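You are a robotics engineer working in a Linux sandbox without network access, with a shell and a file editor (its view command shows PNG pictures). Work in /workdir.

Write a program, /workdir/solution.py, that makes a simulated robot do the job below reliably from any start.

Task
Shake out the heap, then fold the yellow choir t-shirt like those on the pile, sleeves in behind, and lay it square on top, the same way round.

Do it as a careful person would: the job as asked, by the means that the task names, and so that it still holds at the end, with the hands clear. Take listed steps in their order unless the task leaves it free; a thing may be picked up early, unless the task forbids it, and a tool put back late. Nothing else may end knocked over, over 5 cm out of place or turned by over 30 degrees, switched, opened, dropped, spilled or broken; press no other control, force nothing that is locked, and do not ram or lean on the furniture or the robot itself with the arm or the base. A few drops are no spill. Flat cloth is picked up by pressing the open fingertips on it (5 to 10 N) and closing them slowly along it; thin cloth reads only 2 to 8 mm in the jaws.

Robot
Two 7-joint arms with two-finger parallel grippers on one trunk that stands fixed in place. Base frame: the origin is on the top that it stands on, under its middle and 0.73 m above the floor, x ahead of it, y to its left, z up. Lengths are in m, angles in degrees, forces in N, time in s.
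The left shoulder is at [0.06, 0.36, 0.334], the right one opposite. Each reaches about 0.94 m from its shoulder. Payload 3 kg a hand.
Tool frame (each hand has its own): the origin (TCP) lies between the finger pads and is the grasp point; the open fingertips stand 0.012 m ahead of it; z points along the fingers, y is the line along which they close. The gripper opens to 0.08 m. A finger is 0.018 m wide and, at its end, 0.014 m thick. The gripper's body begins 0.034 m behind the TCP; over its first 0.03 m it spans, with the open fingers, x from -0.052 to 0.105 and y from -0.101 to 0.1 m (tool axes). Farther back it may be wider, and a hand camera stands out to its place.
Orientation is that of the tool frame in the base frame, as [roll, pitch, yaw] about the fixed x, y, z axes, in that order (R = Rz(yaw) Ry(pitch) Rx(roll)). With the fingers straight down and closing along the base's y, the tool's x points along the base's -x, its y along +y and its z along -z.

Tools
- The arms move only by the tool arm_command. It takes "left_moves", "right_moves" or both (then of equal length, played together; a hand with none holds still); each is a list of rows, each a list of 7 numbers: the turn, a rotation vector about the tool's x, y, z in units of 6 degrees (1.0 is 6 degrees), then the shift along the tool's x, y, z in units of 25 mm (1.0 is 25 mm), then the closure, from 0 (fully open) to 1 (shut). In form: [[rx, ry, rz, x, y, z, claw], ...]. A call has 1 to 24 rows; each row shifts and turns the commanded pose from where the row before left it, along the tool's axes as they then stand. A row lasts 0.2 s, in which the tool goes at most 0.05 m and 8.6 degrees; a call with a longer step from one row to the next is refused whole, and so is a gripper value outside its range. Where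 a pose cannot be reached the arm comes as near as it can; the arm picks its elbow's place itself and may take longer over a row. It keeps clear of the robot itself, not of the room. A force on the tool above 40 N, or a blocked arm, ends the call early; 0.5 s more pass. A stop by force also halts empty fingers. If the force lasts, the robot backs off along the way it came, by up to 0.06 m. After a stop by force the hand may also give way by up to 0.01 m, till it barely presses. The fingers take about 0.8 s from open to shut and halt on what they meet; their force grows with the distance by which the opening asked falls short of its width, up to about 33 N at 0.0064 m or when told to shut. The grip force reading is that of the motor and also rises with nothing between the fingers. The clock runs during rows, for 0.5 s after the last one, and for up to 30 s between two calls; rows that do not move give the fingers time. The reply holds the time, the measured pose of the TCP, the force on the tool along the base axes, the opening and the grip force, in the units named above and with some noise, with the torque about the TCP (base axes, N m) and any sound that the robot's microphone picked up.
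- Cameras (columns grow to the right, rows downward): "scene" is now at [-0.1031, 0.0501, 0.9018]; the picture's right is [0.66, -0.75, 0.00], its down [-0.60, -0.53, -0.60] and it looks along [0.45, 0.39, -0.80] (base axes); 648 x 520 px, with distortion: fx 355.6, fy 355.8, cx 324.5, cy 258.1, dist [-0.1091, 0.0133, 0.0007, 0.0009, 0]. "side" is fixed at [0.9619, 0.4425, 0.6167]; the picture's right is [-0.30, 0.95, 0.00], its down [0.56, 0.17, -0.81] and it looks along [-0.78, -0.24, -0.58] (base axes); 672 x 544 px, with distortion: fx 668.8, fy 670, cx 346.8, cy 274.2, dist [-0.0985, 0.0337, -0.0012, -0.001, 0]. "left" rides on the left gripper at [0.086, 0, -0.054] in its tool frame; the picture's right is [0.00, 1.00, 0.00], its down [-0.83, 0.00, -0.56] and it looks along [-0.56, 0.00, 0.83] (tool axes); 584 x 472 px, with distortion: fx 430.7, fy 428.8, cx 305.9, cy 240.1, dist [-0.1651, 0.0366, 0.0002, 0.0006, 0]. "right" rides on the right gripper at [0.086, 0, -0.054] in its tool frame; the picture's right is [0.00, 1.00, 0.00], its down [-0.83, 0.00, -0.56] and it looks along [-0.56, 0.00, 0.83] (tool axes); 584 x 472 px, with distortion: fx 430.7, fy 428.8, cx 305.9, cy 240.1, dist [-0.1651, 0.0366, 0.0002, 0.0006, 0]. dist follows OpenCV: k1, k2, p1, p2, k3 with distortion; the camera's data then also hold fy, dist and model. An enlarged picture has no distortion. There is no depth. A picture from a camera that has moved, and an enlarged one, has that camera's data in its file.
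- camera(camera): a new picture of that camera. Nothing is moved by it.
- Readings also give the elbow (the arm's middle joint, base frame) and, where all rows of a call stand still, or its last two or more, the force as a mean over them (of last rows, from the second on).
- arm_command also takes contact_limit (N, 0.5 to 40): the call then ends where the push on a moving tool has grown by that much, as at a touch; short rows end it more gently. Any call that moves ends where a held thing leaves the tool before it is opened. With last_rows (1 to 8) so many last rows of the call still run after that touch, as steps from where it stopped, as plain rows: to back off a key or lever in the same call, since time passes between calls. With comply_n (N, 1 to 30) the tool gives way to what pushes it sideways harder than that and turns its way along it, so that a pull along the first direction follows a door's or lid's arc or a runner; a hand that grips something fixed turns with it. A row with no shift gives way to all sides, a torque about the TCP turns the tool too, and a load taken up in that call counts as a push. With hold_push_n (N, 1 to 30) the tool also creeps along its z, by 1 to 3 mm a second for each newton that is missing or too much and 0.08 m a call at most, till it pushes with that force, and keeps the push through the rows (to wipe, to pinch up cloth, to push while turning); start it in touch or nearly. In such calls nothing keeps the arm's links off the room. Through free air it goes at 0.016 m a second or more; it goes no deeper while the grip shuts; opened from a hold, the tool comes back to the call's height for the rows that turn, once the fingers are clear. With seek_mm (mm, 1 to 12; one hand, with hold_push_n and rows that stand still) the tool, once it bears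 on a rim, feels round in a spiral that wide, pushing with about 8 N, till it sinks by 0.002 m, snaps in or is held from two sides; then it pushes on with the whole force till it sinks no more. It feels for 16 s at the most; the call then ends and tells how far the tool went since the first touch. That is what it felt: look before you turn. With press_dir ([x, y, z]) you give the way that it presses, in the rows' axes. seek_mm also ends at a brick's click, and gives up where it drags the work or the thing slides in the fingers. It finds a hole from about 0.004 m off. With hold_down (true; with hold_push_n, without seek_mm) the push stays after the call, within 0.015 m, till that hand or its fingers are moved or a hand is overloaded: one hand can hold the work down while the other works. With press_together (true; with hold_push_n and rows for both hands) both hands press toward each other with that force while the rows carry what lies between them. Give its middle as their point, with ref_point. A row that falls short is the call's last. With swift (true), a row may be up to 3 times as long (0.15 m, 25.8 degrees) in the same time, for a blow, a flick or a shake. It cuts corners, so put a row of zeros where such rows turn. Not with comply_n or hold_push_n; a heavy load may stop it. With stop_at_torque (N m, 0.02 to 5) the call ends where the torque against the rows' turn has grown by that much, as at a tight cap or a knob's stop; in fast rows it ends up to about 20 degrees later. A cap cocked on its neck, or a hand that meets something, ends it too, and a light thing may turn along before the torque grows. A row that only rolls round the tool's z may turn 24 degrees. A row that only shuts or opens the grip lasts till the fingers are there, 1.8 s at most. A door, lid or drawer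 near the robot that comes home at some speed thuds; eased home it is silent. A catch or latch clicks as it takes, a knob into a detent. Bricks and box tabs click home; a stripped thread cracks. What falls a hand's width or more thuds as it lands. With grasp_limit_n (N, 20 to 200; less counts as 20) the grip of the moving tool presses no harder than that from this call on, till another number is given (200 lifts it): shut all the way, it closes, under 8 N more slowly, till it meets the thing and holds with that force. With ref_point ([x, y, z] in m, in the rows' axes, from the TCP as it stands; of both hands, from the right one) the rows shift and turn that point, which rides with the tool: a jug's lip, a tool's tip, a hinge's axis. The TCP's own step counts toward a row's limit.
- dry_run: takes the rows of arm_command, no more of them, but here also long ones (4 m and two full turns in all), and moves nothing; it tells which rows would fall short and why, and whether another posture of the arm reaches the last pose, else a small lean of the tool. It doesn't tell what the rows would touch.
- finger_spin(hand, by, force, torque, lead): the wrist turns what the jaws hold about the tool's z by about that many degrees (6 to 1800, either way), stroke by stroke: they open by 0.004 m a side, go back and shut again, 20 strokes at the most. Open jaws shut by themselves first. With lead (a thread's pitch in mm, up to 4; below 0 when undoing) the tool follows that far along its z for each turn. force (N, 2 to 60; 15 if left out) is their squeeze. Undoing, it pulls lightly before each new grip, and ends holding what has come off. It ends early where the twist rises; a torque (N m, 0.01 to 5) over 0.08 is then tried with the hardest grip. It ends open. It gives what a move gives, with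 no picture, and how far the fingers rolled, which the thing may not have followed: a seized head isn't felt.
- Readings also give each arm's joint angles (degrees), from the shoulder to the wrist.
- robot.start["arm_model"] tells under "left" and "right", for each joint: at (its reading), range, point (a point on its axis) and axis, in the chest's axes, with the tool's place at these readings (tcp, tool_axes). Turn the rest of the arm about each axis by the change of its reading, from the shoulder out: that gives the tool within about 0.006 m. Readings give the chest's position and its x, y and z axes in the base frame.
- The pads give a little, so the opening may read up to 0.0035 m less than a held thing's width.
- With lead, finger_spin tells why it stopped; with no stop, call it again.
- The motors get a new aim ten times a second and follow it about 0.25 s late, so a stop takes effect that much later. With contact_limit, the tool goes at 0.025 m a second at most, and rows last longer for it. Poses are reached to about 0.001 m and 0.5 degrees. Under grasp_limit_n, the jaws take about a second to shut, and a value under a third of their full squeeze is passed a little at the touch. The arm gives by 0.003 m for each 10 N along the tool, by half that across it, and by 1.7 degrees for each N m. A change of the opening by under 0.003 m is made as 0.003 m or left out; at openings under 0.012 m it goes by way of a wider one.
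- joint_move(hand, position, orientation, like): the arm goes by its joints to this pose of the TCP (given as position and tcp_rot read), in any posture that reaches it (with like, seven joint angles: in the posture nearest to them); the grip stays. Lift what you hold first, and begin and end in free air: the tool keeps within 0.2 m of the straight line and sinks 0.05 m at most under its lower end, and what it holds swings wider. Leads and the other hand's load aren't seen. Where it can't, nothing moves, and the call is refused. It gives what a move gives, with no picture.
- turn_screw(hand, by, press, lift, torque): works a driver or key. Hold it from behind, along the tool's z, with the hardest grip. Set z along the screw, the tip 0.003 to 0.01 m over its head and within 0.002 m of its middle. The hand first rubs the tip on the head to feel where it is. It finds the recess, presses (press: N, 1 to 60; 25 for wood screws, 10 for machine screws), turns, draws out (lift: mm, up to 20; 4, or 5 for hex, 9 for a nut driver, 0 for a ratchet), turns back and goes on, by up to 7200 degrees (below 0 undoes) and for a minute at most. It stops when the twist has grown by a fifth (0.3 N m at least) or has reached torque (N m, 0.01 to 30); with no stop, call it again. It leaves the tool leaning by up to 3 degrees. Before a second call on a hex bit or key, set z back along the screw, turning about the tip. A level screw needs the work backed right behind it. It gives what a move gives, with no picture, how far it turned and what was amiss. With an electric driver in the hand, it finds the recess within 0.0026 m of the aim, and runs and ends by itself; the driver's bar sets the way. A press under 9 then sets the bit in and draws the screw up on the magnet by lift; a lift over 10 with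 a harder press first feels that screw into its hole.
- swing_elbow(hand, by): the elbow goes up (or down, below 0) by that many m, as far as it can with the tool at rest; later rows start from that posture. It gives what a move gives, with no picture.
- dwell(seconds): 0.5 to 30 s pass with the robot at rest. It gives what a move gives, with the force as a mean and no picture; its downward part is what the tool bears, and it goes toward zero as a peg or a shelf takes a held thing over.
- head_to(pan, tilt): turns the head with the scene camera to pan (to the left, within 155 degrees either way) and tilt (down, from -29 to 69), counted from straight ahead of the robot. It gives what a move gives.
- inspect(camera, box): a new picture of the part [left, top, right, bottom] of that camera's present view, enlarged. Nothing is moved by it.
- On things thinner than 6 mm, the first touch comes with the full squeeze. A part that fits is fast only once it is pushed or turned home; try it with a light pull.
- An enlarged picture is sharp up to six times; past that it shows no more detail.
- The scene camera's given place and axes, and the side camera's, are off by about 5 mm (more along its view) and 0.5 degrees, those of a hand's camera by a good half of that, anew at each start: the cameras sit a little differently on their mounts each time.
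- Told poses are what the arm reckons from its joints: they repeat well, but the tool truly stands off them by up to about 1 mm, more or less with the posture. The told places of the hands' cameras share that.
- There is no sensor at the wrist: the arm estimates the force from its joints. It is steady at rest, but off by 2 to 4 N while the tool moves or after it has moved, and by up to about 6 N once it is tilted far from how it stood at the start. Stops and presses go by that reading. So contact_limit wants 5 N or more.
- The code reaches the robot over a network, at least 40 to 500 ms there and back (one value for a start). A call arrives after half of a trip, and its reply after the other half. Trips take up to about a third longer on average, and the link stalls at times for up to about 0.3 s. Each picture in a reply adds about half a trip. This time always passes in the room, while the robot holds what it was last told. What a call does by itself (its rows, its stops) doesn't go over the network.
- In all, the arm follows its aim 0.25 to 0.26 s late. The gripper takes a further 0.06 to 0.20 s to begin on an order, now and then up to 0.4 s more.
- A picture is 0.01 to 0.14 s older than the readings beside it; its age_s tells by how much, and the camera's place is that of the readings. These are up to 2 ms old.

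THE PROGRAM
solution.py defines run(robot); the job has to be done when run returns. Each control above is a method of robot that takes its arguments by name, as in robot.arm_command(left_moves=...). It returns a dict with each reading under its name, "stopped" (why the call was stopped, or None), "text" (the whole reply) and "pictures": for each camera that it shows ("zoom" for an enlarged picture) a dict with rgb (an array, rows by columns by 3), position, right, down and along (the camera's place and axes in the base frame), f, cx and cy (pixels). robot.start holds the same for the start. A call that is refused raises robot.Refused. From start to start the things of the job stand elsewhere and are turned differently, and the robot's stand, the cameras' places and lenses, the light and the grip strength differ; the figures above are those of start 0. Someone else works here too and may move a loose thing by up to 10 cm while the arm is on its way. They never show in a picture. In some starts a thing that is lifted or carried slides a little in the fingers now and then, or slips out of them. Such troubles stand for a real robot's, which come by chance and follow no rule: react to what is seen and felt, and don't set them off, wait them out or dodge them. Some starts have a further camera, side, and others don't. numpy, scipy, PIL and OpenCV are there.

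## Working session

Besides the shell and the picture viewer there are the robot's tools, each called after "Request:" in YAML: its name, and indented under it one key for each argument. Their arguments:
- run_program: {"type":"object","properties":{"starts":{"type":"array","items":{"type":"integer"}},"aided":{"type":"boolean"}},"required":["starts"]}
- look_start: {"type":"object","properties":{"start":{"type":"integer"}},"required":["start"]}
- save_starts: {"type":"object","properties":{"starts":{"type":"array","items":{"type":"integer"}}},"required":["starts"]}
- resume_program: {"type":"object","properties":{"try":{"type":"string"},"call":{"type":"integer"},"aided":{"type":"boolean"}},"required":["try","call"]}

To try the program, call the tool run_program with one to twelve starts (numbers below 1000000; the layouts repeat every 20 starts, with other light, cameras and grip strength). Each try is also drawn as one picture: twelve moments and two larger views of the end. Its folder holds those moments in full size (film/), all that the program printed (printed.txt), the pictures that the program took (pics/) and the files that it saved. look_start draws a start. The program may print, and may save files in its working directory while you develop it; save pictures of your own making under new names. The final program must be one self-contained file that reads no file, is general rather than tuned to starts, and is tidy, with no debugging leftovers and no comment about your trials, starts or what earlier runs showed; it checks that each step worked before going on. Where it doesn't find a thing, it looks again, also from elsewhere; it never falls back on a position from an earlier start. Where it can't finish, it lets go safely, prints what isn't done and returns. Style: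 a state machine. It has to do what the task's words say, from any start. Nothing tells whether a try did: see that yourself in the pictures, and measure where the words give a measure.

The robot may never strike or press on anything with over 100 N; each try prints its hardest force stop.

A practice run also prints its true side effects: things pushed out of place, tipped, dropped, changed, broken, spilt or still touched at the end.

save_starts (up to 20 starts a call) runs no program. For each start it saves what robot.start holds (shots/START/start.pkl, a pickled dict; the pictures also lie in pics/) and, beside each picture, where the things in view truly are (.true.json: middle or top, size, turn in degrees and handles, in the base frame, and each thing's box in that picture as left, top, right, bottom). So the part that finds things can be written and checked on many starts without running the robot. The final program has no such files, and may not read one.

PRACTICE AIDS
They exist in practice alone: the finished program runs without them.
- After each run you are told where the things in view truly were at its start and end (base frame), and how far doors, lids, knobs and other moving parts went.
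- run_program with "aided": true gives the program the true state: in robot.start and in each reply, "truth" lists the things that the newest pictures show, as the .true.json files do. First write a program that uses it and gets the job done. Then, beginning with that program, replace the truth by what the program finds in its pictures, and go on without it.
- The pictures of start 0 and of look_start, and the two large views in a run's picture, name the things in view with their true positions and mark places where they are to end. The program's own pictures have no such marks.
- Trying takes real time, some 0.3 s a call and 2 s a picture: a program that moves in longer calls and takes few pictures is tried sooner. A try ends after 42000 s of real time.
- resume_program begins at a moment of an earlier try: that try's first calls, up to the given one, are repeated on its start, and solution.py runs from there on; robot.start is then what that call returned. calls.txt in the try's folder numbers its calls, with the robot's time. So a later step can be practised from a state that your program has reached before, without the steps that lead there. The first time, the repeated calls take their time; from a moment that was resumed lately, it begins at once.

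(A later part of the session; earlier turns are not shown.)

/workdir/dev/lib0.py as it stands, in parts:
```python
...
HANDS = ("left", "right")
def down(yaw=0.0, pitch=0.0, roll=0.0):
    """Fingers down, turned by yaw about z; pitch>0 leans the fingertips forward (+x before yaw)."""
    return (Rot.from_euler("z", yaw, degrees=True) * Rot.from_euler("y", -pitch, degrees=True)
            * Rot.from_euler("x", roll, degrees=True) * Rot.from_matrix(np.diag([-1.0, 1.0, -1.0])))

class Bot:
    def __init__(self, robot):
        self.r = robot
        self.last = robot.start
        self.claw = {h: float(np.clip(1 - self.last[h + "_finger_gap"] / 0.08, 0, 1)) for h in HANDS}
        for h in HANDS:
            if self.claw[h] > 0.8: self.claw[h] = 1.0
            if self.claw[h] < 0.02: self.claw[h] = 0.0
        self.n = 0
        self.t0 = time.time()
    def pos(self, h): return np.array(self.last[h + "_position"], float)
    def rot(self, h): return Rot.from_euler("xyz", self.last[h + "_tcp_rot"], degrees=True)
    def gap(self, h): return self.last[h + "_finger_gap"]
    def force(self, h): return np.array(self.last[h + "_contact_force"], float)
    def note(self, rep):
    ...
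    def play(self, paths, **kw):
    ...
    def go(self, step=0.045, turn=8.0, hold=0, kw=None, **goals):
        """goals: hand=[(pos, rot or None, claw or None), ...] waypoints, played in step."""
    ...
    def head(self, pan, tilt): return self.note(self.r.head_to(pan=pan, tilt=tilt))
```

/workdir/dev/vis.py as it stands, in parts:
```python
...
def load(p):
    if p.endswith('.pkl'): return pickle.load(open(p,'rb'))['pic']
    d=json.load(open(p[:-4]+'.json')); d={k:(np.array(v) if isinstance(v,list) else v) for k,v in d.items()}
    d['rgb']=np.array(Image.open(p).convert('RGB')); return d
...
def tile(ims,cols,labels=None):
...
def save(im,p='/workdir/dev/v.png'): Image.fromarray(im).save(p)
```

Request:
run_program:
  starts: [1,2,3,5,6,7,10,12,13,15,18,19]

```text
start 1: the program ran to its end; ended at 12 s after 8 calls; force stops 0; side effects: pressed on live lining with the arm or base; picture: runs/003_start1/film.png
truly, at the start (base frame, m): yellow choir t-shirt middle [0.422, 0.481, 0.03], its own corners (two of the hem, then the upper outer ends) [[0.432, 0.512, 0.002], [0.444, 0.454, 0.002], [0.433, 0.37, 0.001], [0.373, 0.517, 0.001]], the middle of its top edge [0.415, 0.463, 0.052], 20% lying open; folded choir t-shirt middle [0.349, 0.22, 0.037], turned 98.0 degrees; folded choir t-shirt middle [0.346, 0.213, 0.016], turned 96.0 degrees; shirt board middle [0.349, 0.218, 0.003], turned 97.0 degrees
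truly, at the end (base frame, m): yellow choir t-shirt middle [0.422, 0.481, 0.03], its own corners (two of the hem, then the upper outer ends) [[0.432, 0.512, 0.002], [0.444, 0.454, 0.002], [0.433, 0.37, 0.001], [0.373, 0.517, 0.001]], the middle of its top edge [0.415, 0.463, 0.052], 20% lying open
STOPPED stopped in row 14 (right hand): the arm was blocked (upper arm on something outside); the commanded pose is now the measured one
REAL 425 455 sim 11.0

start 2: the program ran to its end; ended at 11 s after 8 calls; force stops 0; side effects: pressed on live lining with the arm or base; picture: runs/003_start2/film.png
truly, at the start (base frame, m): yellow choir t-shirt middle [0.428, 0.459, 0.03], its own corners (two of the hem, then the upper outer ends) [[0.418, 0.428, 0.002], [0.406, 0.486, 0.002], [0.417, 0.57, 0.001], [0.477, 0.423, 0.001]], the middle of its top edge [0.435, 0.477, 0.052], 19% lying open; folded choir t-shirt middle [0.319, 0.236, 0.037], turned 85.0 degrees; folded choir t-shirt middle [0.318, 0.239, 0.016], turned 84.0 degrees; shirt board middle [0.32, 0.235, 0.003], turned 84.0 degrees
truly, at the end (base frame, m): yellow choir t-shirt middle [0.428, 0.459, 0.03], its own corners (two of the hem, then the upper outer ends) [[0.418, 0.428, 0.002], [0.406, 0.486, 0.002], [0.417, 0.57, 0.001], [0.477, 0.423, 0.001]], the middle of its top edge [0.435, 0.477, 0.052], 19% lying open
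STOPPED stopped in row 14 (right hand): the arm was blocked (upper arm on something outside); the commanded pose is now the measured one
REAL 460 489 sim 10.3

start 3: the program ran to its end; ended at 11 s after 8 calls; force stops 0; side effects: none; picture: runs/003_start3/film.png
truly, at the start (base frame, m): yellow choir t-shirt middle [0.42, 0.464, 0.033], its own corners (two of the hem, then the upper outer ends) [[0.485, 0.467, 0.002], [0.429, 0.469, 0.001], [0.392, 0.562, 0.001], [0.477, 0.387, 0.006]], the middle of its top edge [0.338, 0.47, 0.002], 20% lying open; folded choir t-shirt middle [0.376, 0.177, 0.037], turned 94.0 degrees; folded choir t-shirt middle [0.372, 0.174, 0.016], turned 92.0 degrees; shirt board middle [0.376, 0.176, 0.003], turned 93.0 degrees
truly, at the end (base frame, m): yellow choir t-shirt middle [0.42, 0.464, 0.033], its own corners (two of the hem, then the upper outer ends) [[0.485, 0.467, 0.002], [0.429, 0.469, 0.001], [0.392, 0.562, 0.001], [0.477, 0.387, 0.006]], the middle of its top edge [0.338, 0.47, 0.002], 20% lying open
STOPPED stopped in row 14 (right hand): the arm was blocked (upper arm on something outside); the commanded pose is now the measured one
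REAL 427 457 sim 10.8

start 5: the program ran to its end; ended at 14 s after 8 calls; force stops 0; side effects: none; picture: runs/003_start5/film.png
truly, at the start (base frame, m): yellow choir t-shirt middle [0.428, 0.459, 0.03], its own corners (two of the hem, then the upper outer ends) [[0.417, 0.428, 0.002], [0.406, 0.486, 0.002], [0.417, 0.571, 0.001], [0.477, 0.424, 0.001]], the middle of its top edge [0.434, 0.477, 0.051], 19% lying open; folded choir t-shirt middle [0.333, 0.164, 0.037], turned 68.0 degrees; folded choir t-shirt middle [0.333, 0.161, 0.016], turned 67.0 degrees
truly, at the end (base frame, m): yellow choir t-shirt middle [0.428, 0.459, 0.03], its own corners (two of the hem, then the upper outer ends) [[0.417, 0.428, 0.002], [0.406, 0.486, 0.002], [0.417, 0.571, 0.001], [0.477, 0.424, 0.001]], the middle of its top edge [0.434, 0.477, 0.051], 19% lying open
STOPPED stopped in row 14 (right hand): the arm was blocked (upper arm on something outside); the commanded pose is now the measured one
REAL 460 495 sim 12.8

start 6: the program ran to its end; ended at 13 s after 8 calls; force stops 0; side effects: pressed on live lining with the arm or base; picture: runs/003_start6/film.png
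truly, at the start (base frame, m): yellow choir t-shirt middle [0.43, 0.476, 0.033], its own corners (two of the hem, then the upper outer ends) [[0.365, 0.473, 0.002], [0.42, 0.471, 0.001], [0.458, 0.378, 0.001], [0.373, 0.554, 0.006]], the middle of its top edge [0.512, 0.47, 0.002], 20% lying open; folded choir t-shirt middle [0.359, 0.227, 0.037], turned 100.0 degrees; folded choir t-shirt middle [0.356, 0.22, 0.016], turned 98.0 degrees; shirt board middle [0.359, 0.226, 0.003], turned 99.0 degrees
truly, at the end (base frame, m): yellow choir t-shirt middle [0.43, 0.476, 0.033], its own corners (two of the hem, then the upper outer ends) [[0.365, 0.473, 0.002], [0.42, 0.471, 0.001], [0.458, 0.378, 0.001], [0.373, 0.554, 0.006]], the middle of its top edge [0.512, 0.47, 0.002], 20% lying open
STOPPED stopped in row 15 (right hand): the arm was blocked; the commanded pose is now the measured one
REAL 426 463 sim 12.7

start 7: the program ran to its end; ended at 10 s after 8 calls; force stops 0; side effects: pressed on live lining with the arm or base; picture: runs/003_start7/film.png
truly, at the start (base frame, m): yellow choir t-shirt middle [0.428, 0.459, 0.03], its own corners (two of the hem, then the upper outer ends) [[0.417, 0.428, 0.002], [0.406, 0.486, 0.002], [0.417, 0.571, 0.001], [0.477, 0.424, 0.001]], the middle of its top edge [0.434, 0.477, 0.051], 19% lying open; folded choir t-shirt middle [0.328, 0.175, 0.037], turned 108.0 degrees; folded choir t-shirt middle [0.327, 0.171, 0.016], turned 107.0 degrees; shirt board middle [0.329, 0.173, 0.003], turned 108.0 degrees
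truly, at the end (base frame, m): yellow choir t-shirt middle [0.428, 0.459, 0.03], its own corners (two of the hem, then the upper outer ends) [[0.417, 0.428, 0.002], [0.406, 0.486, 0.002], [0.417, 0.571, 0.001], [0.477, 0.424, 0.001]], the middle of its top edge [0.434, 0.477, 0.051], 19% lying open
STOPPED stopped in row 14 (right hand): the arm was blocked (upper arm on something outside); the commanded pose is now the measured one
REAL 462 489 sim 9.9

start 10: the program ran to its end; ended at 12 s after 8 calls; force stops 0; side effects: pressed on live lining with the arm or base; picture: runs/003_start10/film.png
truly, at the start (base frame, m): yellow choir t-shirt middle [0.43, 0.476, 0.033], its own corners (two of the hem, then the upper outer ends) [[0.365, 0.473, 0.002], [0.42, 0.471, 0.001], [0.458, 0.378, 0.001], [0.373, 0.554, 0.006]], the middle of its top edge [0.512, 0.47, 0.002], 20% lying open; folded choir t-shirt middle [0.298, 0.225, 0.037], turned 93.0 degrees; folded choir t-shirt middle [0.294, 0.222, 0.016], turned 92.0 degrees; shirt board middle [0.298, 0.224, 0.003], turned 92.0 degrees
truly, at the end (base frame, m): yellow choir t-shirt middle [0.43, 0.476, 0.033], its own corners (two of the hem, then the upper outer ends) [[0.365, 0.473, 0.002], [0.42, 0.471, 0.001], [0.458, 0.378, 0.001], [0.373, 0.554, 0.006]], the middle of its top edge [0.512, 0.47, 0.002], 20% lying open
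STOPPED stopped in row 14 (right hand): the arm was blocked (upper arm on something outside); the commanded pose is now the measured one
REAL 463 495 sim 11.6

start 12: the program ran to its end; ended at 13 s after 8 calls; force stops 0; side effects: pressed on live lining with the arm or base; picture: runs/003_start12/film.png
truly, at the start (base frame, m): yellow choir t-shirt middle [0.42, 0.464, 0.033], its own corners (two of the hem, then the upper outer ends) [[0.485, 0.467, 0.002], [0.429, 0.469, 0.001], [0.392, 0.562, 0.001], [0.477, 0.387, 0.006]], the middle of its top edge [0.338, 0.47, 0.002], 20% lying open; folded choir t-shirt middle [0.324, 0.22, 0.037], turned 75.0 degrees; folded choir t-shirt middle [0.324, 0.222, 0.016], turned 74.0 degrees; shirt board middle [0.325, 0.218, 0.003], turned 75.0 degrees
truly, at the end (base frame, m): yellow choir t-shirt middle [0.42, 0.464, 0.033], its own corners (two of the hem, then the upper outer ends) [[0.485, 0.467, 0.002], [0.429, 0.469, 0.001], [0.392, 0.562, 0.001], [0.477, 0.387, 0.006]], the middle of its top edge [0.338, 0.47, 0.002], 20% lying open
STOPPED stopped in row 14 (right hand): the arm was blocked (upper arm on something outside); the commanded pose is now the measured one
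REAL 428 462 sim 12.1

start 13: the program ran to its end; ended at 14 s after 8 calls; force stops 0; side effects: pressed on live lining with the arm or base; picture: runs/003_start13/film.png
truly, at the start (base frame, m): yellow choir t-shirt middle [0.428, 0.459, 0.03], its own corners (two of the hem, then the upper outer ends) [[0.418, 0.428, 0.002], [0.406, 0.486, 0.002], [0.417, 0.57, 0.001], [0.477, 0.423, 0.001]], the middle of its top edge [0.435, 0.477, 0.051], 19% lying open; folded choir t-shirt middle [0.319, 0.182, 0.037], turned 68.0 degrees; folded choir t-shirt middle [0.319, 0.178, 0.016], turned 67.0 degrees; shirt board middle [0.319, 0.18, 0.003], turned 67.0 degrees
truly, at the end (base frame, m): yellow choir t-shirt middle [0.428, 0.459, 0.03], its own corners (two of the hem, then the upper outer ends) [[0.418, 0.428, 0.002], [0.406, 0.486, 0.002], [0.417, 0.57, 0.001], [0.477, 0.423, 0.001]], the middle of its top edge [0.435, 0.477, 0.051], 19% lying open
STOPPED stopped in row 14 (right hand): the arm was blocked; the commanded pose is now the measured one
REAL 426 462 sim 12.8

start 15: the program ran to its end; ended at 13 s after 8 calls; force stops 0; side effects: pressed on live lining with the arm or base; picture: runs/003_start15/film.png
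truly, at the start (base frame, m): yellow choir t-shirt middle [0.43, 0.476, 0.033], its own corners (two of the hem, then the upper outer ends) [[0.364, 0.473, 0.002], [0.42, 0.471, 0.001], [0.458, 0.378, 0.001], [0.372, 0.554, 0.006]], the middle of its top edge [0.512, 0.47, 0.002], 20% lying open; folded choir t-shirt middle [0.324, 0.203, 0.037], turned 103.0 degrees; folded choir t-shirt middle [0.321, 0.196, 0.016], turned 102.0 degrees; shirt board middle [0.324, 0.202, 0.003], turned 103.0 degrees
truly, at the end (base frame, m): yellow choir t-shirt middle [0.43, 0.476, 0.033], its own corners (two of the hem, then the upper outer ends) [[0.364, 0.473, 0.002], [0.42, 0.471, 0.001], [0.458, 0.378, 0.001], [0.372, 0.554, 0.006]], the middle of its top edge [0.512, 0.47, 0.002], 20% lying open
STOPPED stopped in row 14 (right hand): the arm was blocked (upper arm on something outside); the commanded pose is now the measured one
REAL 462 496 sim 11.7

start 18: the program ran to its end; ended at 14 s after 8 calls; force stops 0; side effects: pressed on live lining with the arm or base; picture: runs/003_start18/film.png
truly, at the start (base frame, m): yellow choir t-shirt middle [0.422, 0.481, 0.03], its own corners (two of the hem, then the upper outer ends) [[0.432, 0.512, 0.002], [0.444, 0.454, 0.002], [0.433, 0.37, 0.001], [0.373, 0.517, 0.001]], the middle of its top edge [0.415, 0.463, 0.052], 20% lying open; folded choir t-shirt middle [0.285, 0.187, 0.037], turned 85.0 degrees; folded choir t-shirt middle [0.284, 0.191, 0.016], turned 83.0 degrees; shirt board middle [0.286, 0.186, 0.003], turned 84.0 degrees
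truly, at the end (base frame, m): yellow choir t-shirt middle [0.422, 0.481, 0.03], its own corners (two of the hem, then the upper outer ends) [[0.432, 0.512, 0.002], [0.444, 0.454, 0.002], [0.433, 0.37, 0.001], [0.373, 0.517, 0.001]], the middle of its top edge [0.415, 0.463, 0.052], 20% lying open
STOPPED stopped in row 15 (right hand): the arm was blocked (upper arm on something outside); the commanded pose is now the measured one
REAL 458 492 sim 12.6

start 19: the program ran to its end; ended at 10 s after 8 calls; force stops 0; side effects: none; picture: runs/003_start19/film.png
truly, at the start (base frame, m): yellow choir t-shirt middle [0.422, 0.481, 0.03], its own corners (two of the hem, then the upper outer ends) [[0.432, 0.513, 0.002], [0.444, 0.454, 0.002], [0.433, 0.37, 0.001], [0.372, 0.517, 0.001]], the middle of its top edge [0.415, 0.463, 0.052], 20% lying open; folded choir t-shirt middle [0.295, 0.196, 0.037], turned 80.0 degrees; folded choir t-shirt middle [0.294, 0.202, 0.016], turned 79.0 degrees; shirt board middle [0.295, 0.195, 0.003], turned 80.0 degrees
truly, at the end (base frame, m): yellow choir t-shirt middle [0.422, 0.481, 0.03], its own corners (two of the hem, then the upper outer ends) [[0.432, 0.513, 0.002], [0.444, 0.454, 0.002], [0.433, 0.37, 0.001], [0.372, 0.517, 0.001]], the middle of its top edge [0.415, 0.463, 0.052], 20% lying open
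STOPPED stopped in row 14 (right hand): the arm was blocked (upper arm on something outside); the commanded pose is now the measured one
REAL 426 453 sim 9.8
```

```bash
cd /workdir; grep -h REAL runs/*/printed.txt
```

```text
REAL 425 455 sim 11.0
REAL 463 495 sim 11.6
REAL 428 462 sim 12.1
REAL 426 462 sim 12.8
REAL 462 496 sim 11.7
REAL 458 492 sim 12.6
REAL 426 453 sim 9.8
REAL 460 489 sim 10.3
REAL 427 457 sim 10.8
REAL 460 495 sim 12.8
REAL 426 463 sim 12.7
REAL 462 489 sim 9.9
```

```bash
cd /workdir/dev; python3 -c "
from vis import *
ims=[]
for s in (1,3):
    R=f'../runs/003_start{s}/'
    ims+=[load(R+'a_right.pkl')['rgb'],load(R+'a_left.pkl')['rgb'],load(R+'b_zoom.pkl')['rgb']]
print({k:(v if k!='rgb' else v.shape) for k,v in load(R+'b_zoom.pkl').items()})
save(tile(ims,3))
for s in (1,3,5,6,19):
    r=pickle.load(open(f'../runs/003_start{s}/b_scene.pkl','rb'))['read']; print(r['right_elbow'],r['right_position'],r['left_elbow'],r['right_joint angles'])
"
```

```text
{'position': array([-9.790e-02,  1.000e-04,  8.878e-01]), 'right': array([ 0.0013, -1.    ,  0.    ]), 'down': array([-0.9067, -0.0011, -0.4217]), 'along': array([ 4.217e-01,  5.000e-04, -9.067e-01]), 'f': 638.0, 'cx': 291.3, 'cy': 235.4, 'age_s': 0.082, 'rgb': (520, 648, 3)}
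[-0.174, -0.4491, 0.5439] [0.2555, -0.349, 0.3421] [-0.051, 0.3119, 0.637] [16.6, -64.3, -12.9, 163.3, -6.5, 91.1, 32.5]
[-0.1731, -0.4471, 0.5449] [0.2546, -0.3434, 0.3407] [-0.03, 0.284, 0.6391] [16.5, -63.9, -12.0, 163.4, -5.5, 90.9, 32.6]
[-0.1741, -0.434, 0.5499] [0.2555, -0.3383, 0.3419] [-0.05, 0.3131, 0.6379] [14.5, -63.1, -9.4, 163.2, -3.3, 90.5, 31.2]
[-0.1729, -0.4569, 0.5419] [0.2564, -0.3533, 0.3395] [-0.029, 0.282, 0.638] [17.7, -64.5, -14.9, 163.5, -8.1, 91.0, 33.4]
[-0.1838, -0.442, 0.5339] [0.2451, -0.3488, 0.3403] [-0.081, 0.355, 0.628] [15.0, -66.5, -11.5, 164.5, -5.6, 92.5, 31.5]
```

View /workdir/dev/v.png

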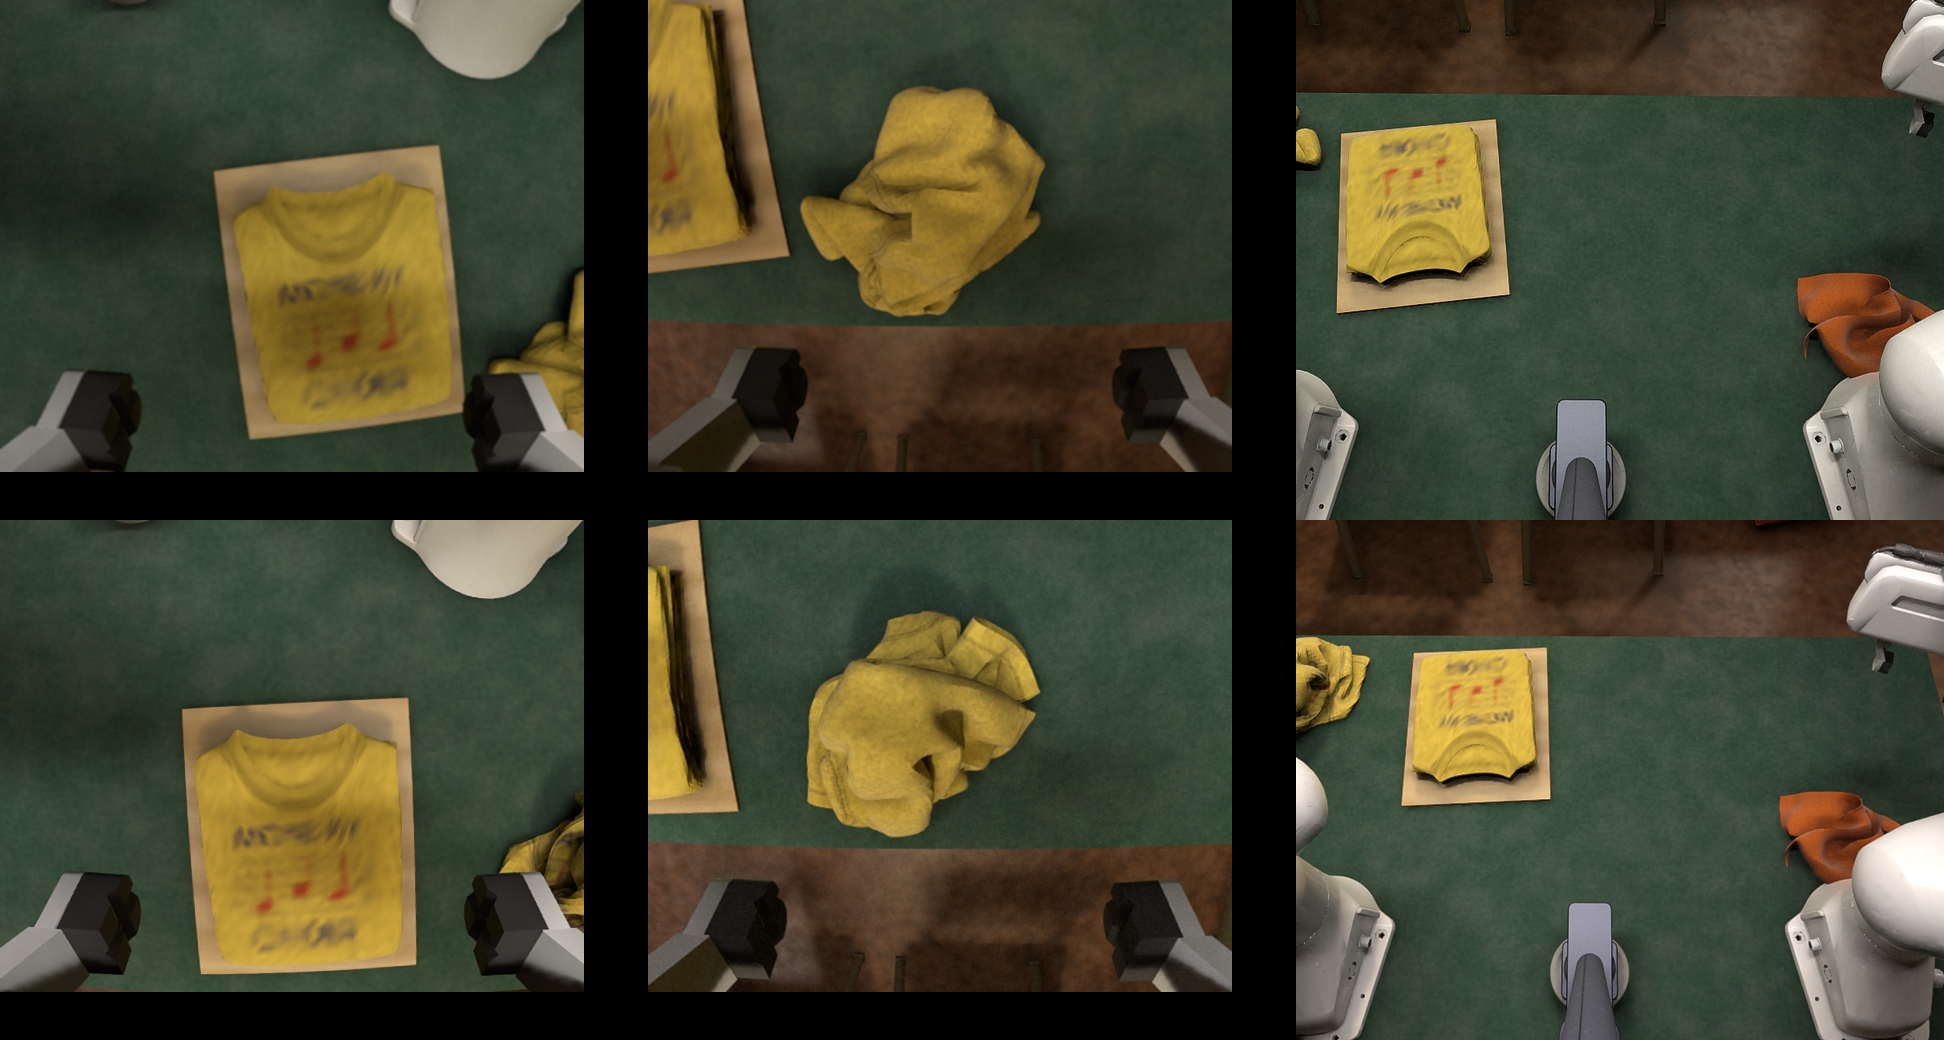

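```bash
cd /workdir/dev; cat > kin.py <<'EOF'
import pickle, numpy as np
from scipy.spatial.transform import Rotation as Rot
S0=pickle.load(open('/workdir/shots/0/start.pkl','rb'))
def rod(a,t):
    x,y,z=a; c,s=np.cos(t),np.sin(t); C=1-c
    return np.array([[c+x*x*C,x*y*C-z*s,x*z*C+y*s],[y*x*C+z*s,c+y*y*C,y*z*C-x*s],[z*x*C-y*s,z*y*C+x*s,c+z*z*C]])
class Arm:
    def __init__(s,h,start=S0):
        m=start['arm_model'][h]; s.h=h
        s.q0=np.radians(m['at']); s.lim=np.radians(m['range'])
        s.pt=np.array(m['point'])+[0,0,0.334]; s.ax=np.array(m['axis'],float); s.ax/=np.linalg.norm(s.ax,axis=1)[:,None]
        s.tcp=np.array(m['tcp'])+[0,0,0.334]; s.R0=Rot.from_euler('xyz',start[h+'_tcp_rot'],degrees=True).as_matrix()
        s.q=s.q0.copy()
    def fk(s,q):
        R=np.eye(3); t=np.zeros(3); P=[];A=[]
        for i in range(7):
            P.append(R@s.pt[i]+t); A.append(R@s.ax[i])
            Ri=rod(s.ax[i],q[i]-s.q0[i]); t=t+R@(s.pt[i]-Ri@s.pt[i]); R=R@Ri
        return R@s.tcp+t,R@s.R0,np.array(P),np.array(A)
    def ik(s,p,R,q=None,it=30,null=0.02):
        q=(s.q if q is None else q).copy()
        for k in range(it):
            x,M,P,A=s.fk(q)
            e=np.r_[p-x,0.3*Rot.from_matrix(R@M.T).as_rotvec()]
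            J=np.vstack([np.cross(A,x-P).T,0.3*A.T])
            mid=s.lim.mean(1); half=(s.lim[:,1]-s.lim[:,0])/2
            u=(q-mid)/half
            w=np.ones(7)
            for _ in range(3):
                Jw=J*w; Ji=Jw.T@np.linalg.inv(Jw@Jw.T+2e-5*np.eye(6))
                dq=w*(Ji@e)
                if k<3:
                    g=-u**5*3; g[2]-=q[2]*1.0; g[4]-=q[4]*0.2
                    dq+=w*((np.eye(7)-Ji@Jw)@(g*null*w))
                bad=((q+dq>s.lim[:,1])|(q+dq<s.lim[:,0]))&(w>0.5)
                if not bad.any(): break
                w[bad]=0.01
            m=np.abs(dq).max()
            if m>0.2: dq*=0.2/m
            q=np.clip(q+dq,s.lim[:,0],s.lim[:,1])
            if k>=3 and np.abs(e).max()<1e-4: break
        x,M,P,A=s.fk(q)
        return q,np.linalg.norm(p-x),np.degrees(Rot.from_matrix(R@M.T).magnitude()),P
EOF
python3 -c "
from kin import *
from lib0 import down
def test(h,way):
    a=Arm(h); p,R,_,_=a.fk(a.q); R=Rot.from_matrix(R)
    for q,S in way:
        q=np.array(q); rv=(R.inv()*S).as_rotvec(); worst=0; ex=1
        for f in np.linspace(0,1,15):
            a.q,e,r,P=a.ik(p+(q-p)*f,(R*Rot.from_rotvec(rv*f)).as_matrix()); worst=max(worst,e); ex=min(ex,P[3][0])
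        print(h,q,'err %.3f %.1f worst %.3f elbowmin %.3f'%(e,r,worst,ex),np.degrees(a.q).round(0),P[3].round(3))
        p,R=q,S
test('left',[([0.33,0.22,0.33],down(0)),([0.42,0.47,0.25],down(0)),([0.42,0.47,0.035],down(0)),([0.42,0.47,0.65],down(0)),([0.42,-0.1,0.65],down(0)),([0.40,-0.25,0.68],down(-60,45)),([0.40,0.1,0.25],down(-60,20)),([0.40,0.2,0.2],down(0)),([0.3,0.05,0.01],down(0)),([0.2,0.0,0.01],down(0)),([0.4,-0.33,0.01],down(0))])
test('right',[([0.35,-0.45,0.35],down(0)),([0.25,-0.65,0.35],down(0)),([0.42,-0.45,0.3],down(0)),([0.4,-0.25,0.01],down(90)),([0.4,-0.05,0.72],down(45,30)),([0.42,-0.5,0.3],down(45,0)),([0.33,-0.3,0.01],down(0)),([0.28,-0.25,0.01],down(0)),([0.24,-0.2,0.01],down(0)),([0.2,-0.2,0.01],down(0)),([0.2,-0.2,0.2],down(0)),([0.2,-0.2,0.2],down(45,-30))])
"
```

```text
left [0.33 0.22 0.33] err 0.000 0.0 worst 0.000 elbowmin -0.147 [  7. -48.  18. 159.  15.  69.  14.] [-0.125  0.357  0.603]
left [0.42 0.47 0.25] err 0.000 0.0 worst 0.000 elbowmin -0.124 [-11. -24.  -6. 156.  -3.  47. -14.] [0.008 0.359 0.656]
left [0.42  0.47  0.035] err 0.000 0.0 worst 0.000 elbowmin 0.008 [-13.  16.  -2. 158.   6.   6. -21.] [0.221 0.402 0.615]
left [0.42 0.47 0.65] err 0.000 0.0 worst 0.000 elbowmin -0.045 [-11. -23.  -4.  95.  -2. 109. -15.] [0.01  0.356 0.657]
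left [ 0.42 -0.1   0.65] err 0.002 0.2 worst 0.002 elbowmin -0.004 [ 42.  27.  22.  32. -11. 122.  56.] [0.197 0.195 0.581]
left [ 0.4  -0.25  0.68] err 0.000 0.0 worst 0.002 elbowmin 0.121 [50.  7. 12. 77. -3. 52.  2.] [0.122 0.26  0.639]
left [0.4  0.1  0.25] err 0.000 0.0 worst 0.000 elbowmin 0.032 [ 45. -20.  -9. 160.  13.  22. -35.] [0.046 0.392 0.659]
left [0.4 0.2 0.2] err 0.000 0.0 worst 0.000 elbowmin 0.033 [ 21. -17.   5. 159.   2.  38.  24.] [0.045 0.358 0.66 ]
left [0.3  0.05 0.01] err 0.000 0.0 worst 0.000 elbowmin 0.045 [ 47.  23.   2. 154. -14.   4.  63.] [0.193 0.214 0.594]
left [0.2  0.   0.01] err 0.000 0.0 worst 0.000 elbowmin 0.132 [ 68.  22.   0. 155.  -1.   3.  70.] [0.132 0.179 0.596]
left [ 0.4  -0.33  0.01] err 0.000 0.0 worst 0.000 elbowmin 0.131 [65. 67. -3. 59.  3. 53. 62.] [0.198 0.067 0.379]
right [ 0.35 -0.45  0.35] err 0.000 0.0 worst 0.000 elbowmin -0.128 [  8. -50. -22. 156. -17.  73.  -1.] [-0.128 -0.418  0.595]
right [ 0.25 -0.65  0.35] err 0.000 0.0 worst 0.000 elbowmin -0.151 [-13. -48. -38. 149. -28.  74. -32.] [-0.136 -0.368  0.595]
right [ 0.42 -0.45  0.3 ] err 0.000 0.0 worst 0.000 elbowmin -0.134 [ -2. -30. -12. 153.  -7.  57.  -8.] [-0.028 -0.374  0.648]
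right [ 0.4  -0.25  0.01] err 0.000 0.0 worst 0.000 elbowmin -0.028 [ 19.  20.  -0. 160.   5.  -0. -76.] [ 0.237 -0.298  0.601]
right [ 0.4  -0.05  0.72] err 0.000 0.0 worst 0.000 elbowmin -0.070 [ 14. -27.  18.  96.  14.  80. -12.] [-0.015 -0.353  0.652]
right [ 0.42 -0.5   0.3 ] err 0.000 0.0 worst 0.000 elbowmin -0.095 [ -2. -28. -19. 150. -10.  57. -58.] [-0.019 -0.384  0.65 ]
right [ 0.33 -0.3   0.01] err 0.055 1.4 worst 0.055 elbowmin -0.018 [ 100.   -5. -101.  174.  -40.    8.   39.] [ 0.147 -0.388  0.647]
right [ 0.28 -0.25  0.01] err 0.000 0.0 worst 0.053 elbowmin 0.150 [ 104.  -55. -118.  168. -109.   50.   89.] [ 0.199 -0.615  0.484]
right [ 0.24 -0.2   0.01] err 0.000 0.0 worst 0.000 elbowmin 0.197 [ 112.  -65. -117.  169. -112.   60.  101.] [ 0.24  -0.613  0.434]
right [ 0.2  -0.2   0.01] err 0.000 0.0 worst 0.000 elbowmin 0.240 [ 112.  -65. -120.  174. -117.   62.  106.] [ 0.242 -0.614  0.431]
right [ 0.2 -0.2  0.2] err 0.081 13.3 worst 0.081 elbowmin 0.032 [ 134.   28. -122.  174. -110.  -33.  119.] [ 0.032 -0.23   0.632]
right [ 0.2 -0.2  0.2] err 0.110 20.4 worst 0.110 elbowmin 0.032 [ 113.   28.  -84.  160. -141.  -33.  119.] [ 0.076 -0.186  0.61 ]
```

```bash
cd /workdir; cat > dev/lib1.py <<'EOF'

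def project(pic, P):
    P = np.asarray(P, float) - pic["position"]
    z = P @ pic["along"]; x = P @ pic["right"] / z; y = P @ pic["down"] / z
    if pic.get("dist") is not None:
        k1, k2, p1, p2, k3 = pic["dist"]; r2 = x * x + y * y; s = 1 + k1 * r2 + k2 * r2 * r2 + k3 * r2 ** 3
        x, y = x * s + 2 * p1 * x * y + p2 * (r2 + 2 * x * x), y * s + p1 * (r2 + 2 * y * y) + 2 * p2 * x * y
    return np.stack([pic["f"] * x + pic["cx"], pic.get("fy", pic["f"]) * y + pic["cy"]], -1)

def yellow(rgb):
    f = cv2.GaussianBlur(rgb.astype(np.float32), (0, 0), 0.8)
    r, g, b = f[..., 0], f[..., 1], f[..., 2]
    return ((g - b) / (r + g + b + 10) > 0.21) & (r > 0.95 * g) & (g > 0.66 * r) & (r > 35)

def plane_mask(pic, P):
    uv = project(pic, P).astype(np.float32)
    return cv2.remap(yellow(pic["rgb"]).astype(np.uint8), uv[..., 0], uv[..., 1], cv2.INTER_NEAREST)

def biggest(m):
    n, lab, st, _ = cv2.connectedComponentsWithStats(cv2.morphologyEx(m, cv2.MORPH_OPEN, np.ones((2, 2), np.uint8)))
    return lab == 1 + np.argmax(st[1:, 4]) if n > 1 else lab > 0

def things(rep):
    t = rep.get("truth") or []
    return t if isinstance(t, list) else t["things"]

def look(b, tag, box=None):
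    rep = b.r.inspect(camera="scene", box=box) if box else b.r.camera(camera="scene")
    pic = rep["pictures"]["zoom" if box else "scene"]
    tr = [t for t in things(rep) if t["name"].startswith("yellow")]
    pickle.dump({"pic": pic, "truth": rep.get("truth"), "read": {k: v for k, v in b.last.items() if k != "pictures"}}, open(f"{tag}.pkl", "wb"))
    b.truth = tr[0] if tr else None
    if tr: log(tag, "own", tr[0]["own_corners"], "neck", tr[0]["neck"], "open", tr[0]["lies_open"])
    return pic

LOG = []
def log(*a):
    LOG.append(" ".join(str(np.round(v, 3).tolist()) if isinstance(v, (np.ndarray, np.floating, float)) else str(v) for v in a))
    open("log.txt", "w").write("\n".join(LOG) + "\n")

def st(b, tag):
    L = b.last
    log(f"[{tag}] t={L['time_s']:.1f} real={time.time()-b.t0:.0f} stop={L.get('stopped')}", *[
        f"| {h[0]} p={L[h+'_position']} F={L[h+'_contact_force']} gap={L[h+'_finger_gap']} ex={L[h+'_elbow'][0]}" for h in HANDS])

def outward(h, p, tilt, yaw=0.0):
    """fingers down with the given yaw, then leaned away from the shoulder"""
    d = np.array([p[0] - 0.06, p[1] - (0.36 if h == "left" else -0.36), 0]); d /= np.linalg.norm(d)
    return Rot.from_rotvec(np.cross(d, [0, 0, 1]) * np.radians(tilt)) * down(yaw)
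EOF
cat > dev/e3.py <<'EOF'

def hang_length(b, pic, h):
    p = b.pos(h)
    Z, Y = np.meshgrid(np.arange(p[2], -0.05, -0.004), np.arange(p[1] - 0.17, min(p[1] + 0.17, 0.04), 0.004), indexing="ij")
    m = biggest(plane_mask(pic, np.stack([np.full_like(Z, p[0]), Y, Z], -1)))
    return p[2] - Z[m].min() if m.any() else 0.0

def find_tip(pic, sgn, ymax):
    X, Y = np.meshgrid(np.arange(0.12, 0.60, 0.002), np.arange(-0.55, ymax, 0.002), indexing="ij")
    m = biggest(plane_mask(pic, np.stack([X, Y, np.full_like(X, 0.006)], -1)))
    P = np.stack([X[m], Y[m]], -1)
    s = P[:, 1] * sgn
    tip = P[s > s.max() - 0.004].mean(0)
    near = P[np.linalg.norm(P - tip, axis=1) < 0.05].mean(0)
    d = (tip - near) / np.linalg.norm(tip - near)
    return tip, d

def pinch(b, h, xy, yaw, V):
    c0 = 1 - V["open"] / 0.08
    R = down(yaw)
    P = lambda z: np.array([xy[0], xy[1], z])
    b.go(**{h: [(P(0.08), R, c0), (P(0.03), R, c0)]})
    if V["mode"] == "push":
        b.go(step=0.01, **{h: (P(0.016), R, c0)})
        st(b, "touch")
        b.play({h: [(b.pos(h), b.rot(h), c) for c in [c0] * 3 + list(np.linspace(c0, 1, 7)[1:])]}, hold_push_n=7)
    else:
        b.go(step=0.01, **{h: (P(V["z"]), R, c0)})
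        st(b, "touch")
        b.play({h: [(P(V["z"]), R, c) for c in np.linspace(c0, 1, V["n"] + 1)[1:]]})
    st(b, "pinched")

def shake(b, hs, amp=0.09, n=2):
    paths = {}
    for h in hs:
        p, R = b.pos(h), b.rot(h)
        paths[h] = [(p + [0, 0, dz], R, 1.0) for dz in [-amp, -amp, 0, 0] * n]
    b.play(paths, swift=True)

def fold_yaw(yaw, centre):
    return (yaw - centre + 90) % 180 - 90 + centre

def run(robot):
    b = Bot(robot)
    x0 = round(robot.start["left_position"][0], 3)
    V = {0.331: dict(mode="push", open=0.05, pair="sleeve"), 0.449: dict(mode="pos", open=0.05, z=0.011, n=6, pair="sleeve"),
         0.364: dict(mode="pos", open=0.03, z=0.011, n=4, pair="sleeve"), 0.372: dict(mode="push", open=0.03, pair="hem"),
         0.414: dict(mode="pos", open=0.07, z=0.011, n=6, pair="hem"), 0.398: dict(mode="pos", open=0.04, z=0.012, n=2, pair="hem")}[x0]
    log(V)
    T = things(robot.start)
    heap = [t for t in T if t["name"].startswith("yellow")][0]
    pile = [t for t in T if t["name"].startswith("folded")][0]
    ymax = pile["centre"][1] - 0.125
    c = heap["centre"]
    b.head(0, 56)
    b.go(left=([c[0], c[1], 0.16], down(0), 0.3), right=([0.45, -0.42, 0.3], down(0), 0.3))
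    b.go(left=[([c[0], c[1], 0.058], None, 0.3), ([c[0], c[1], 0.058], None, 1.0)])
    st(b, "G1")
    p = np.array([0.40, -0.17, 0.68])
    b.go(left=[([c[0], 0.42, 0.55], None), (p, outward("left", p, 40, -45))], step=0.1, turn=12, kw=dict(swift=True))
    holder, other = "left", "right"
    for k in range(2):
        shake(b, [holder]); st(b, "shaken")
        if b.gap(holder) < 0.0006: log("lost"); return
        ln = hang_length(b, look(b, f"h{k}"), holder); log("hang", ln)
        ln = float(np.clip(ln, 0.2, 0.66))
        if holder == "left":
            y0 = -0.22; sgn = -1
            a = np.array([0.40, y0, ln - 0.01]); e = np.array([0.40, y0 + 0.72 * ln, 0.42 * ln])
            if ln < 0.4: e = np.array([0.40, y0 + 0.9 * ln, 0.6 * ln])
            b.go(left=[(a, outward("left", a, 30, -45)), (e, outward("left", e, 10, -45))], right=([0.42, -0.42, 0.2], down(0), 0.3))
        else:
            y0 = -0.06; sgn = 1
            a = np.array([0.42, y0, ln - 0.01]); e = np.array([0.45, y0 - 0.72 * ln, 0.45 * ln])
            b.go(right=[(a, outward("right", a, 20, 45)), (e, outward("right", e, 10, 0))], left=([0.42, 0.25, 0.25], down(0), 0.3))
        st(b, "laid")
        pic = look(b, f"l{k}", [250, 215, 510, 423])
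        tip, d = find_tip(pic, sgn, ymax); log("tip", tip, d)
        g = tip - d * 0.02
        yaw = fold_yaw(np.degrees(np.arctan2(d[1], d[0])), -45 if other == "left" else 45)
        pinch(b, other, g, yaw, V)
        b.go(**{other: ([g[0], g[1], 0.10], None)}); st(b, "lifted")
        look(b, f"p{k}", [250, 215, 510, 423])
        if b.gap(other) < 0.0006: log("missed"); return
        if k == 0:
            p = np.array([0.42, -0.15, 0.74])
            m = np.array([0.42, -0.2, 0.4])
            b.go(right=[(m, None), (m + [0, 0, 0.04], None), (p, outward("right", p, 20, 45))],
                 left=[([0.42, 0.05, max(0.2, b.pos("left")[2])], None, 1.0), ([0.42, 0.05, max(0.2, b.pos("left")[2])], None, 0.2), ([0.42, 0.3, 0.3], down(0), 0.3)])
            holder, other = other, holder
    # diagonal between both hands
    half = (ln - 0.05) / 2
    def both(x, z, half, yc=-0.12, c=1.0):
        L = np.array([x, yc + half, z]); Rr = np.array([x, yc - half, z])
        return (L, down(-45), c), (Rr, down(0), c)
    def two(way, **kw):
        w = [both(*a) for a in way]
        b.go(left=[v[0] for v in w], right=[v[1] for v in w], **kw)
    two([(0.5, 0.45, half - 0.02), (0.55, 0.45, half)]); st(b, "spread")
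    look(b, "d0")
    shake(b, HANDS); st(b, "shaken")
    look(b, "d1")
    two([(0.66, 0.4, half), (0.66, 0.12, half), (0.45, 0.12, half), (0.36, 0.1, half)]); st(b, "dragged")
    look(b, "d2")
    own = np.array(b.truth["own_corners"])
    held = {h: int(np.argmin(np.linalg.norm(own - b.pos(h), axis=1))) for h in HANDS}
    log("held", held)
    two([(0.36, 0.03, half, -0.17)])
    b.go(left=[(None, None, 0.3), ([0.4, 0.3, 0.3], down(0), 0.3)], right=[(None, None, 0.3), ([0.42, -0.55, 0.3], down(0), 0.3)])
    look(b, "d3", [230, 200, 550, 456]); st(b, "end")
EOF
cat > dev/mock0.py <<'EOF'
import sys; sys.path.insert(0,'/workdir/dev')
import pickle, json, numpy as np, copy, glob
from kin import *
from vis import load
class Refused(Exception): pass
class Mock:
    Refused=Refused
    def __init__(s,n):
        s.start=pickle.load(open(f'/workdir/shots/{n}/start.pkl','rb'))
        s.start['truth']=json.load(open(f'/workdir/shots/{n}/pics/000_scene.true.json'))['things']
        s.arm={h:Arm(h,s.start) for h in ('left','right')}; s.t=0
        s.cmd={h:list(a.fk(a.q)[:2]) for h,a in s.arm.items()}; s.c={h:0 for h in s.arm}
    def rep(s):
        r={'stopped':None,'time_s':s.t,'text':'','pictures':{},'truth':s.start['truth']}
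        for h,a in s.arm.items():
            x,M,P,A=a.fk(a.q)
            r.update({h+'_position':x.round(4).tolist(),h+'_tcp_rot':Rot.from_matrix(M).as_euler('xyz',degrees=True).round(1).tolist(),h+'_finger_gap':max(0.004,0.08*(1-s.c[h])),h+'_contact_force':[0,0,0],h+'_elbow':P[3].round(3).tolist(),h+'_joint angles':np.degrees(a.q).round(0).tolist()})
        return r
    def arm_command(s,left_moves=None,right_moves=None,swift=False,**kw):
        k=3 if swift else 1
        for h,rows in (('left',left_moves),('right',right_moves)):
            if not rows: continue
            assert len(rows)<=24; n=len(rows)
            for r in rows:
                r=np.array(r); assert np.linalg.norm(r[:3])*6<=8.6*k+1e-6 and np.linalg.norm(r[3:6])*0.025<=0.05*k+1e-6 and 0<=r[6]<=1,r
                p,R=s.cmd[h]; p=p+R@r[3:6]*0.025; R=R@Rot.from_rotvec(np.radians(r[:3]*6)).as_matrix(); s.cmd[h]=[p,R]; s.c[h]=r[6]
                a=s.arm[h]; a.q,e,er,P=a.ik(p,R)
                if e>0.004 or er>2 or P[3][0]<-0.14: print('   !! t=%.1f'%s.t,h,p.round(3),'err %.3f %.1f elbow %.3f'%(e,er,P[3][0]),np.degrees(a.q).round(0))
        s.t+=n*0.2+0.8
        return s.rep()
    def head_to(s,**k): s.t+=1.7; return s.rep()
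    def camera(s,camera):
        r=s.rep(); r['pictures']={camera:load('/workdir/runs/002_start0/e_scene.pkl')}; return r
    def inspect(s,camera,box):
        r=s.rep(); r['pictures']={'zoom':load('/workdir/runs/002_start0/e_scene.pkl')}; return r
EOF
cat dev/lib0.py dev/lib1.py dev/e3.py > solution.py; mkdir -p /tmp/m; cd /tmp/m; python3 -c "
import sys; sys.path[:0]=['/workdir','/workdir/dev']
import solution as S, mock0, numpy as np
from vis import *
pic=load('/workdir/runs/002_start0/e_scene.pkl')
print(project(pic,[[0.56,0.1,0],[0.56,-0.55,0],[0.15,0.1,0],[0.15,-0.4,0]]))
class B: pos=lambda s,h:np.array([0.42,-0.0987,0.6477])
print(S.hang_length(B(),pic,'left'))
for n,L in ((0,[0.25,0.6]),(2,[0.45,0.6]),(3,[0.6,0.62]),(6,[0.3,0.5]),(1,[0.3,0.5]),(8,[0.3,0.5])):
    it=iter(L); S.hang_length=lambda *a:next(it)
    S.find_tip=lambda pic,sgn,ym:(np.array([0.4,-0.22 if sgn<0 else -0.08]),np.array([0.2,sgn*0.98]))
    m=mock0.Mock(n); S.LOG.clear(); S.run(m); print(n,m.t)
save(tile([pic['rgb'],S.yellow(pic['rgb']).astype(np.uint8)*255],2))
"
```

```text
[[292.09488915 254.5707813 ]
 [496.34006703 254.49254232]
 [284.20602696 388.46287082]
 [481.7903013  385.71478365]]
0.20000000000000018
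0 57.90000000000001
2 56.300000000000004
3 56.100000000000016
6 57.900000000000006
1 56.5
8 55.300000000000004
```

View /workdir/dev/v.png

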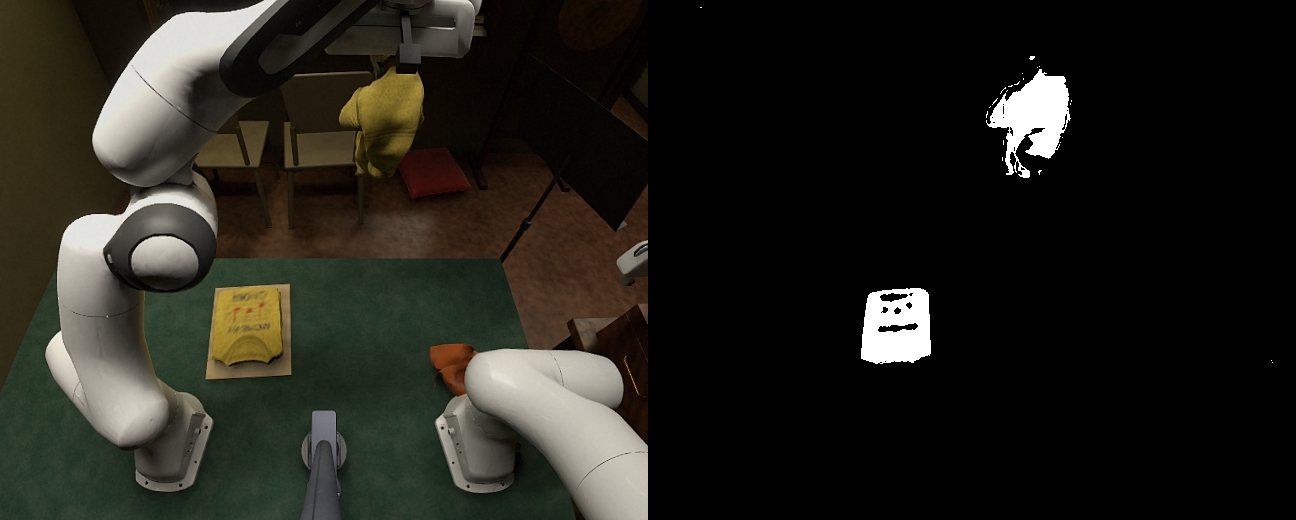

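```bash
cd /workdir; sed -i 's/(r + g + b + 10) > 0.21) & (r > 0.95 \* g) & (g > 0.66 \* r) & (r > 35)/(r + g + b + 2) > 0.21) \& (r > 0.95 * g) \& (g > 0.66 * r) \& (r > 20)/' dev/lib1.py; grep -n "0.21" dev/lib1.py; cat dev/lib0.py dev/lib1.py dev/e3.py > solution.py
```

```text
13:    return ((g - b) / (r + g + b + 2) > 0.21) & (r > 0.95 * g) & (g > 0.66 * r) & (r > 20)
```

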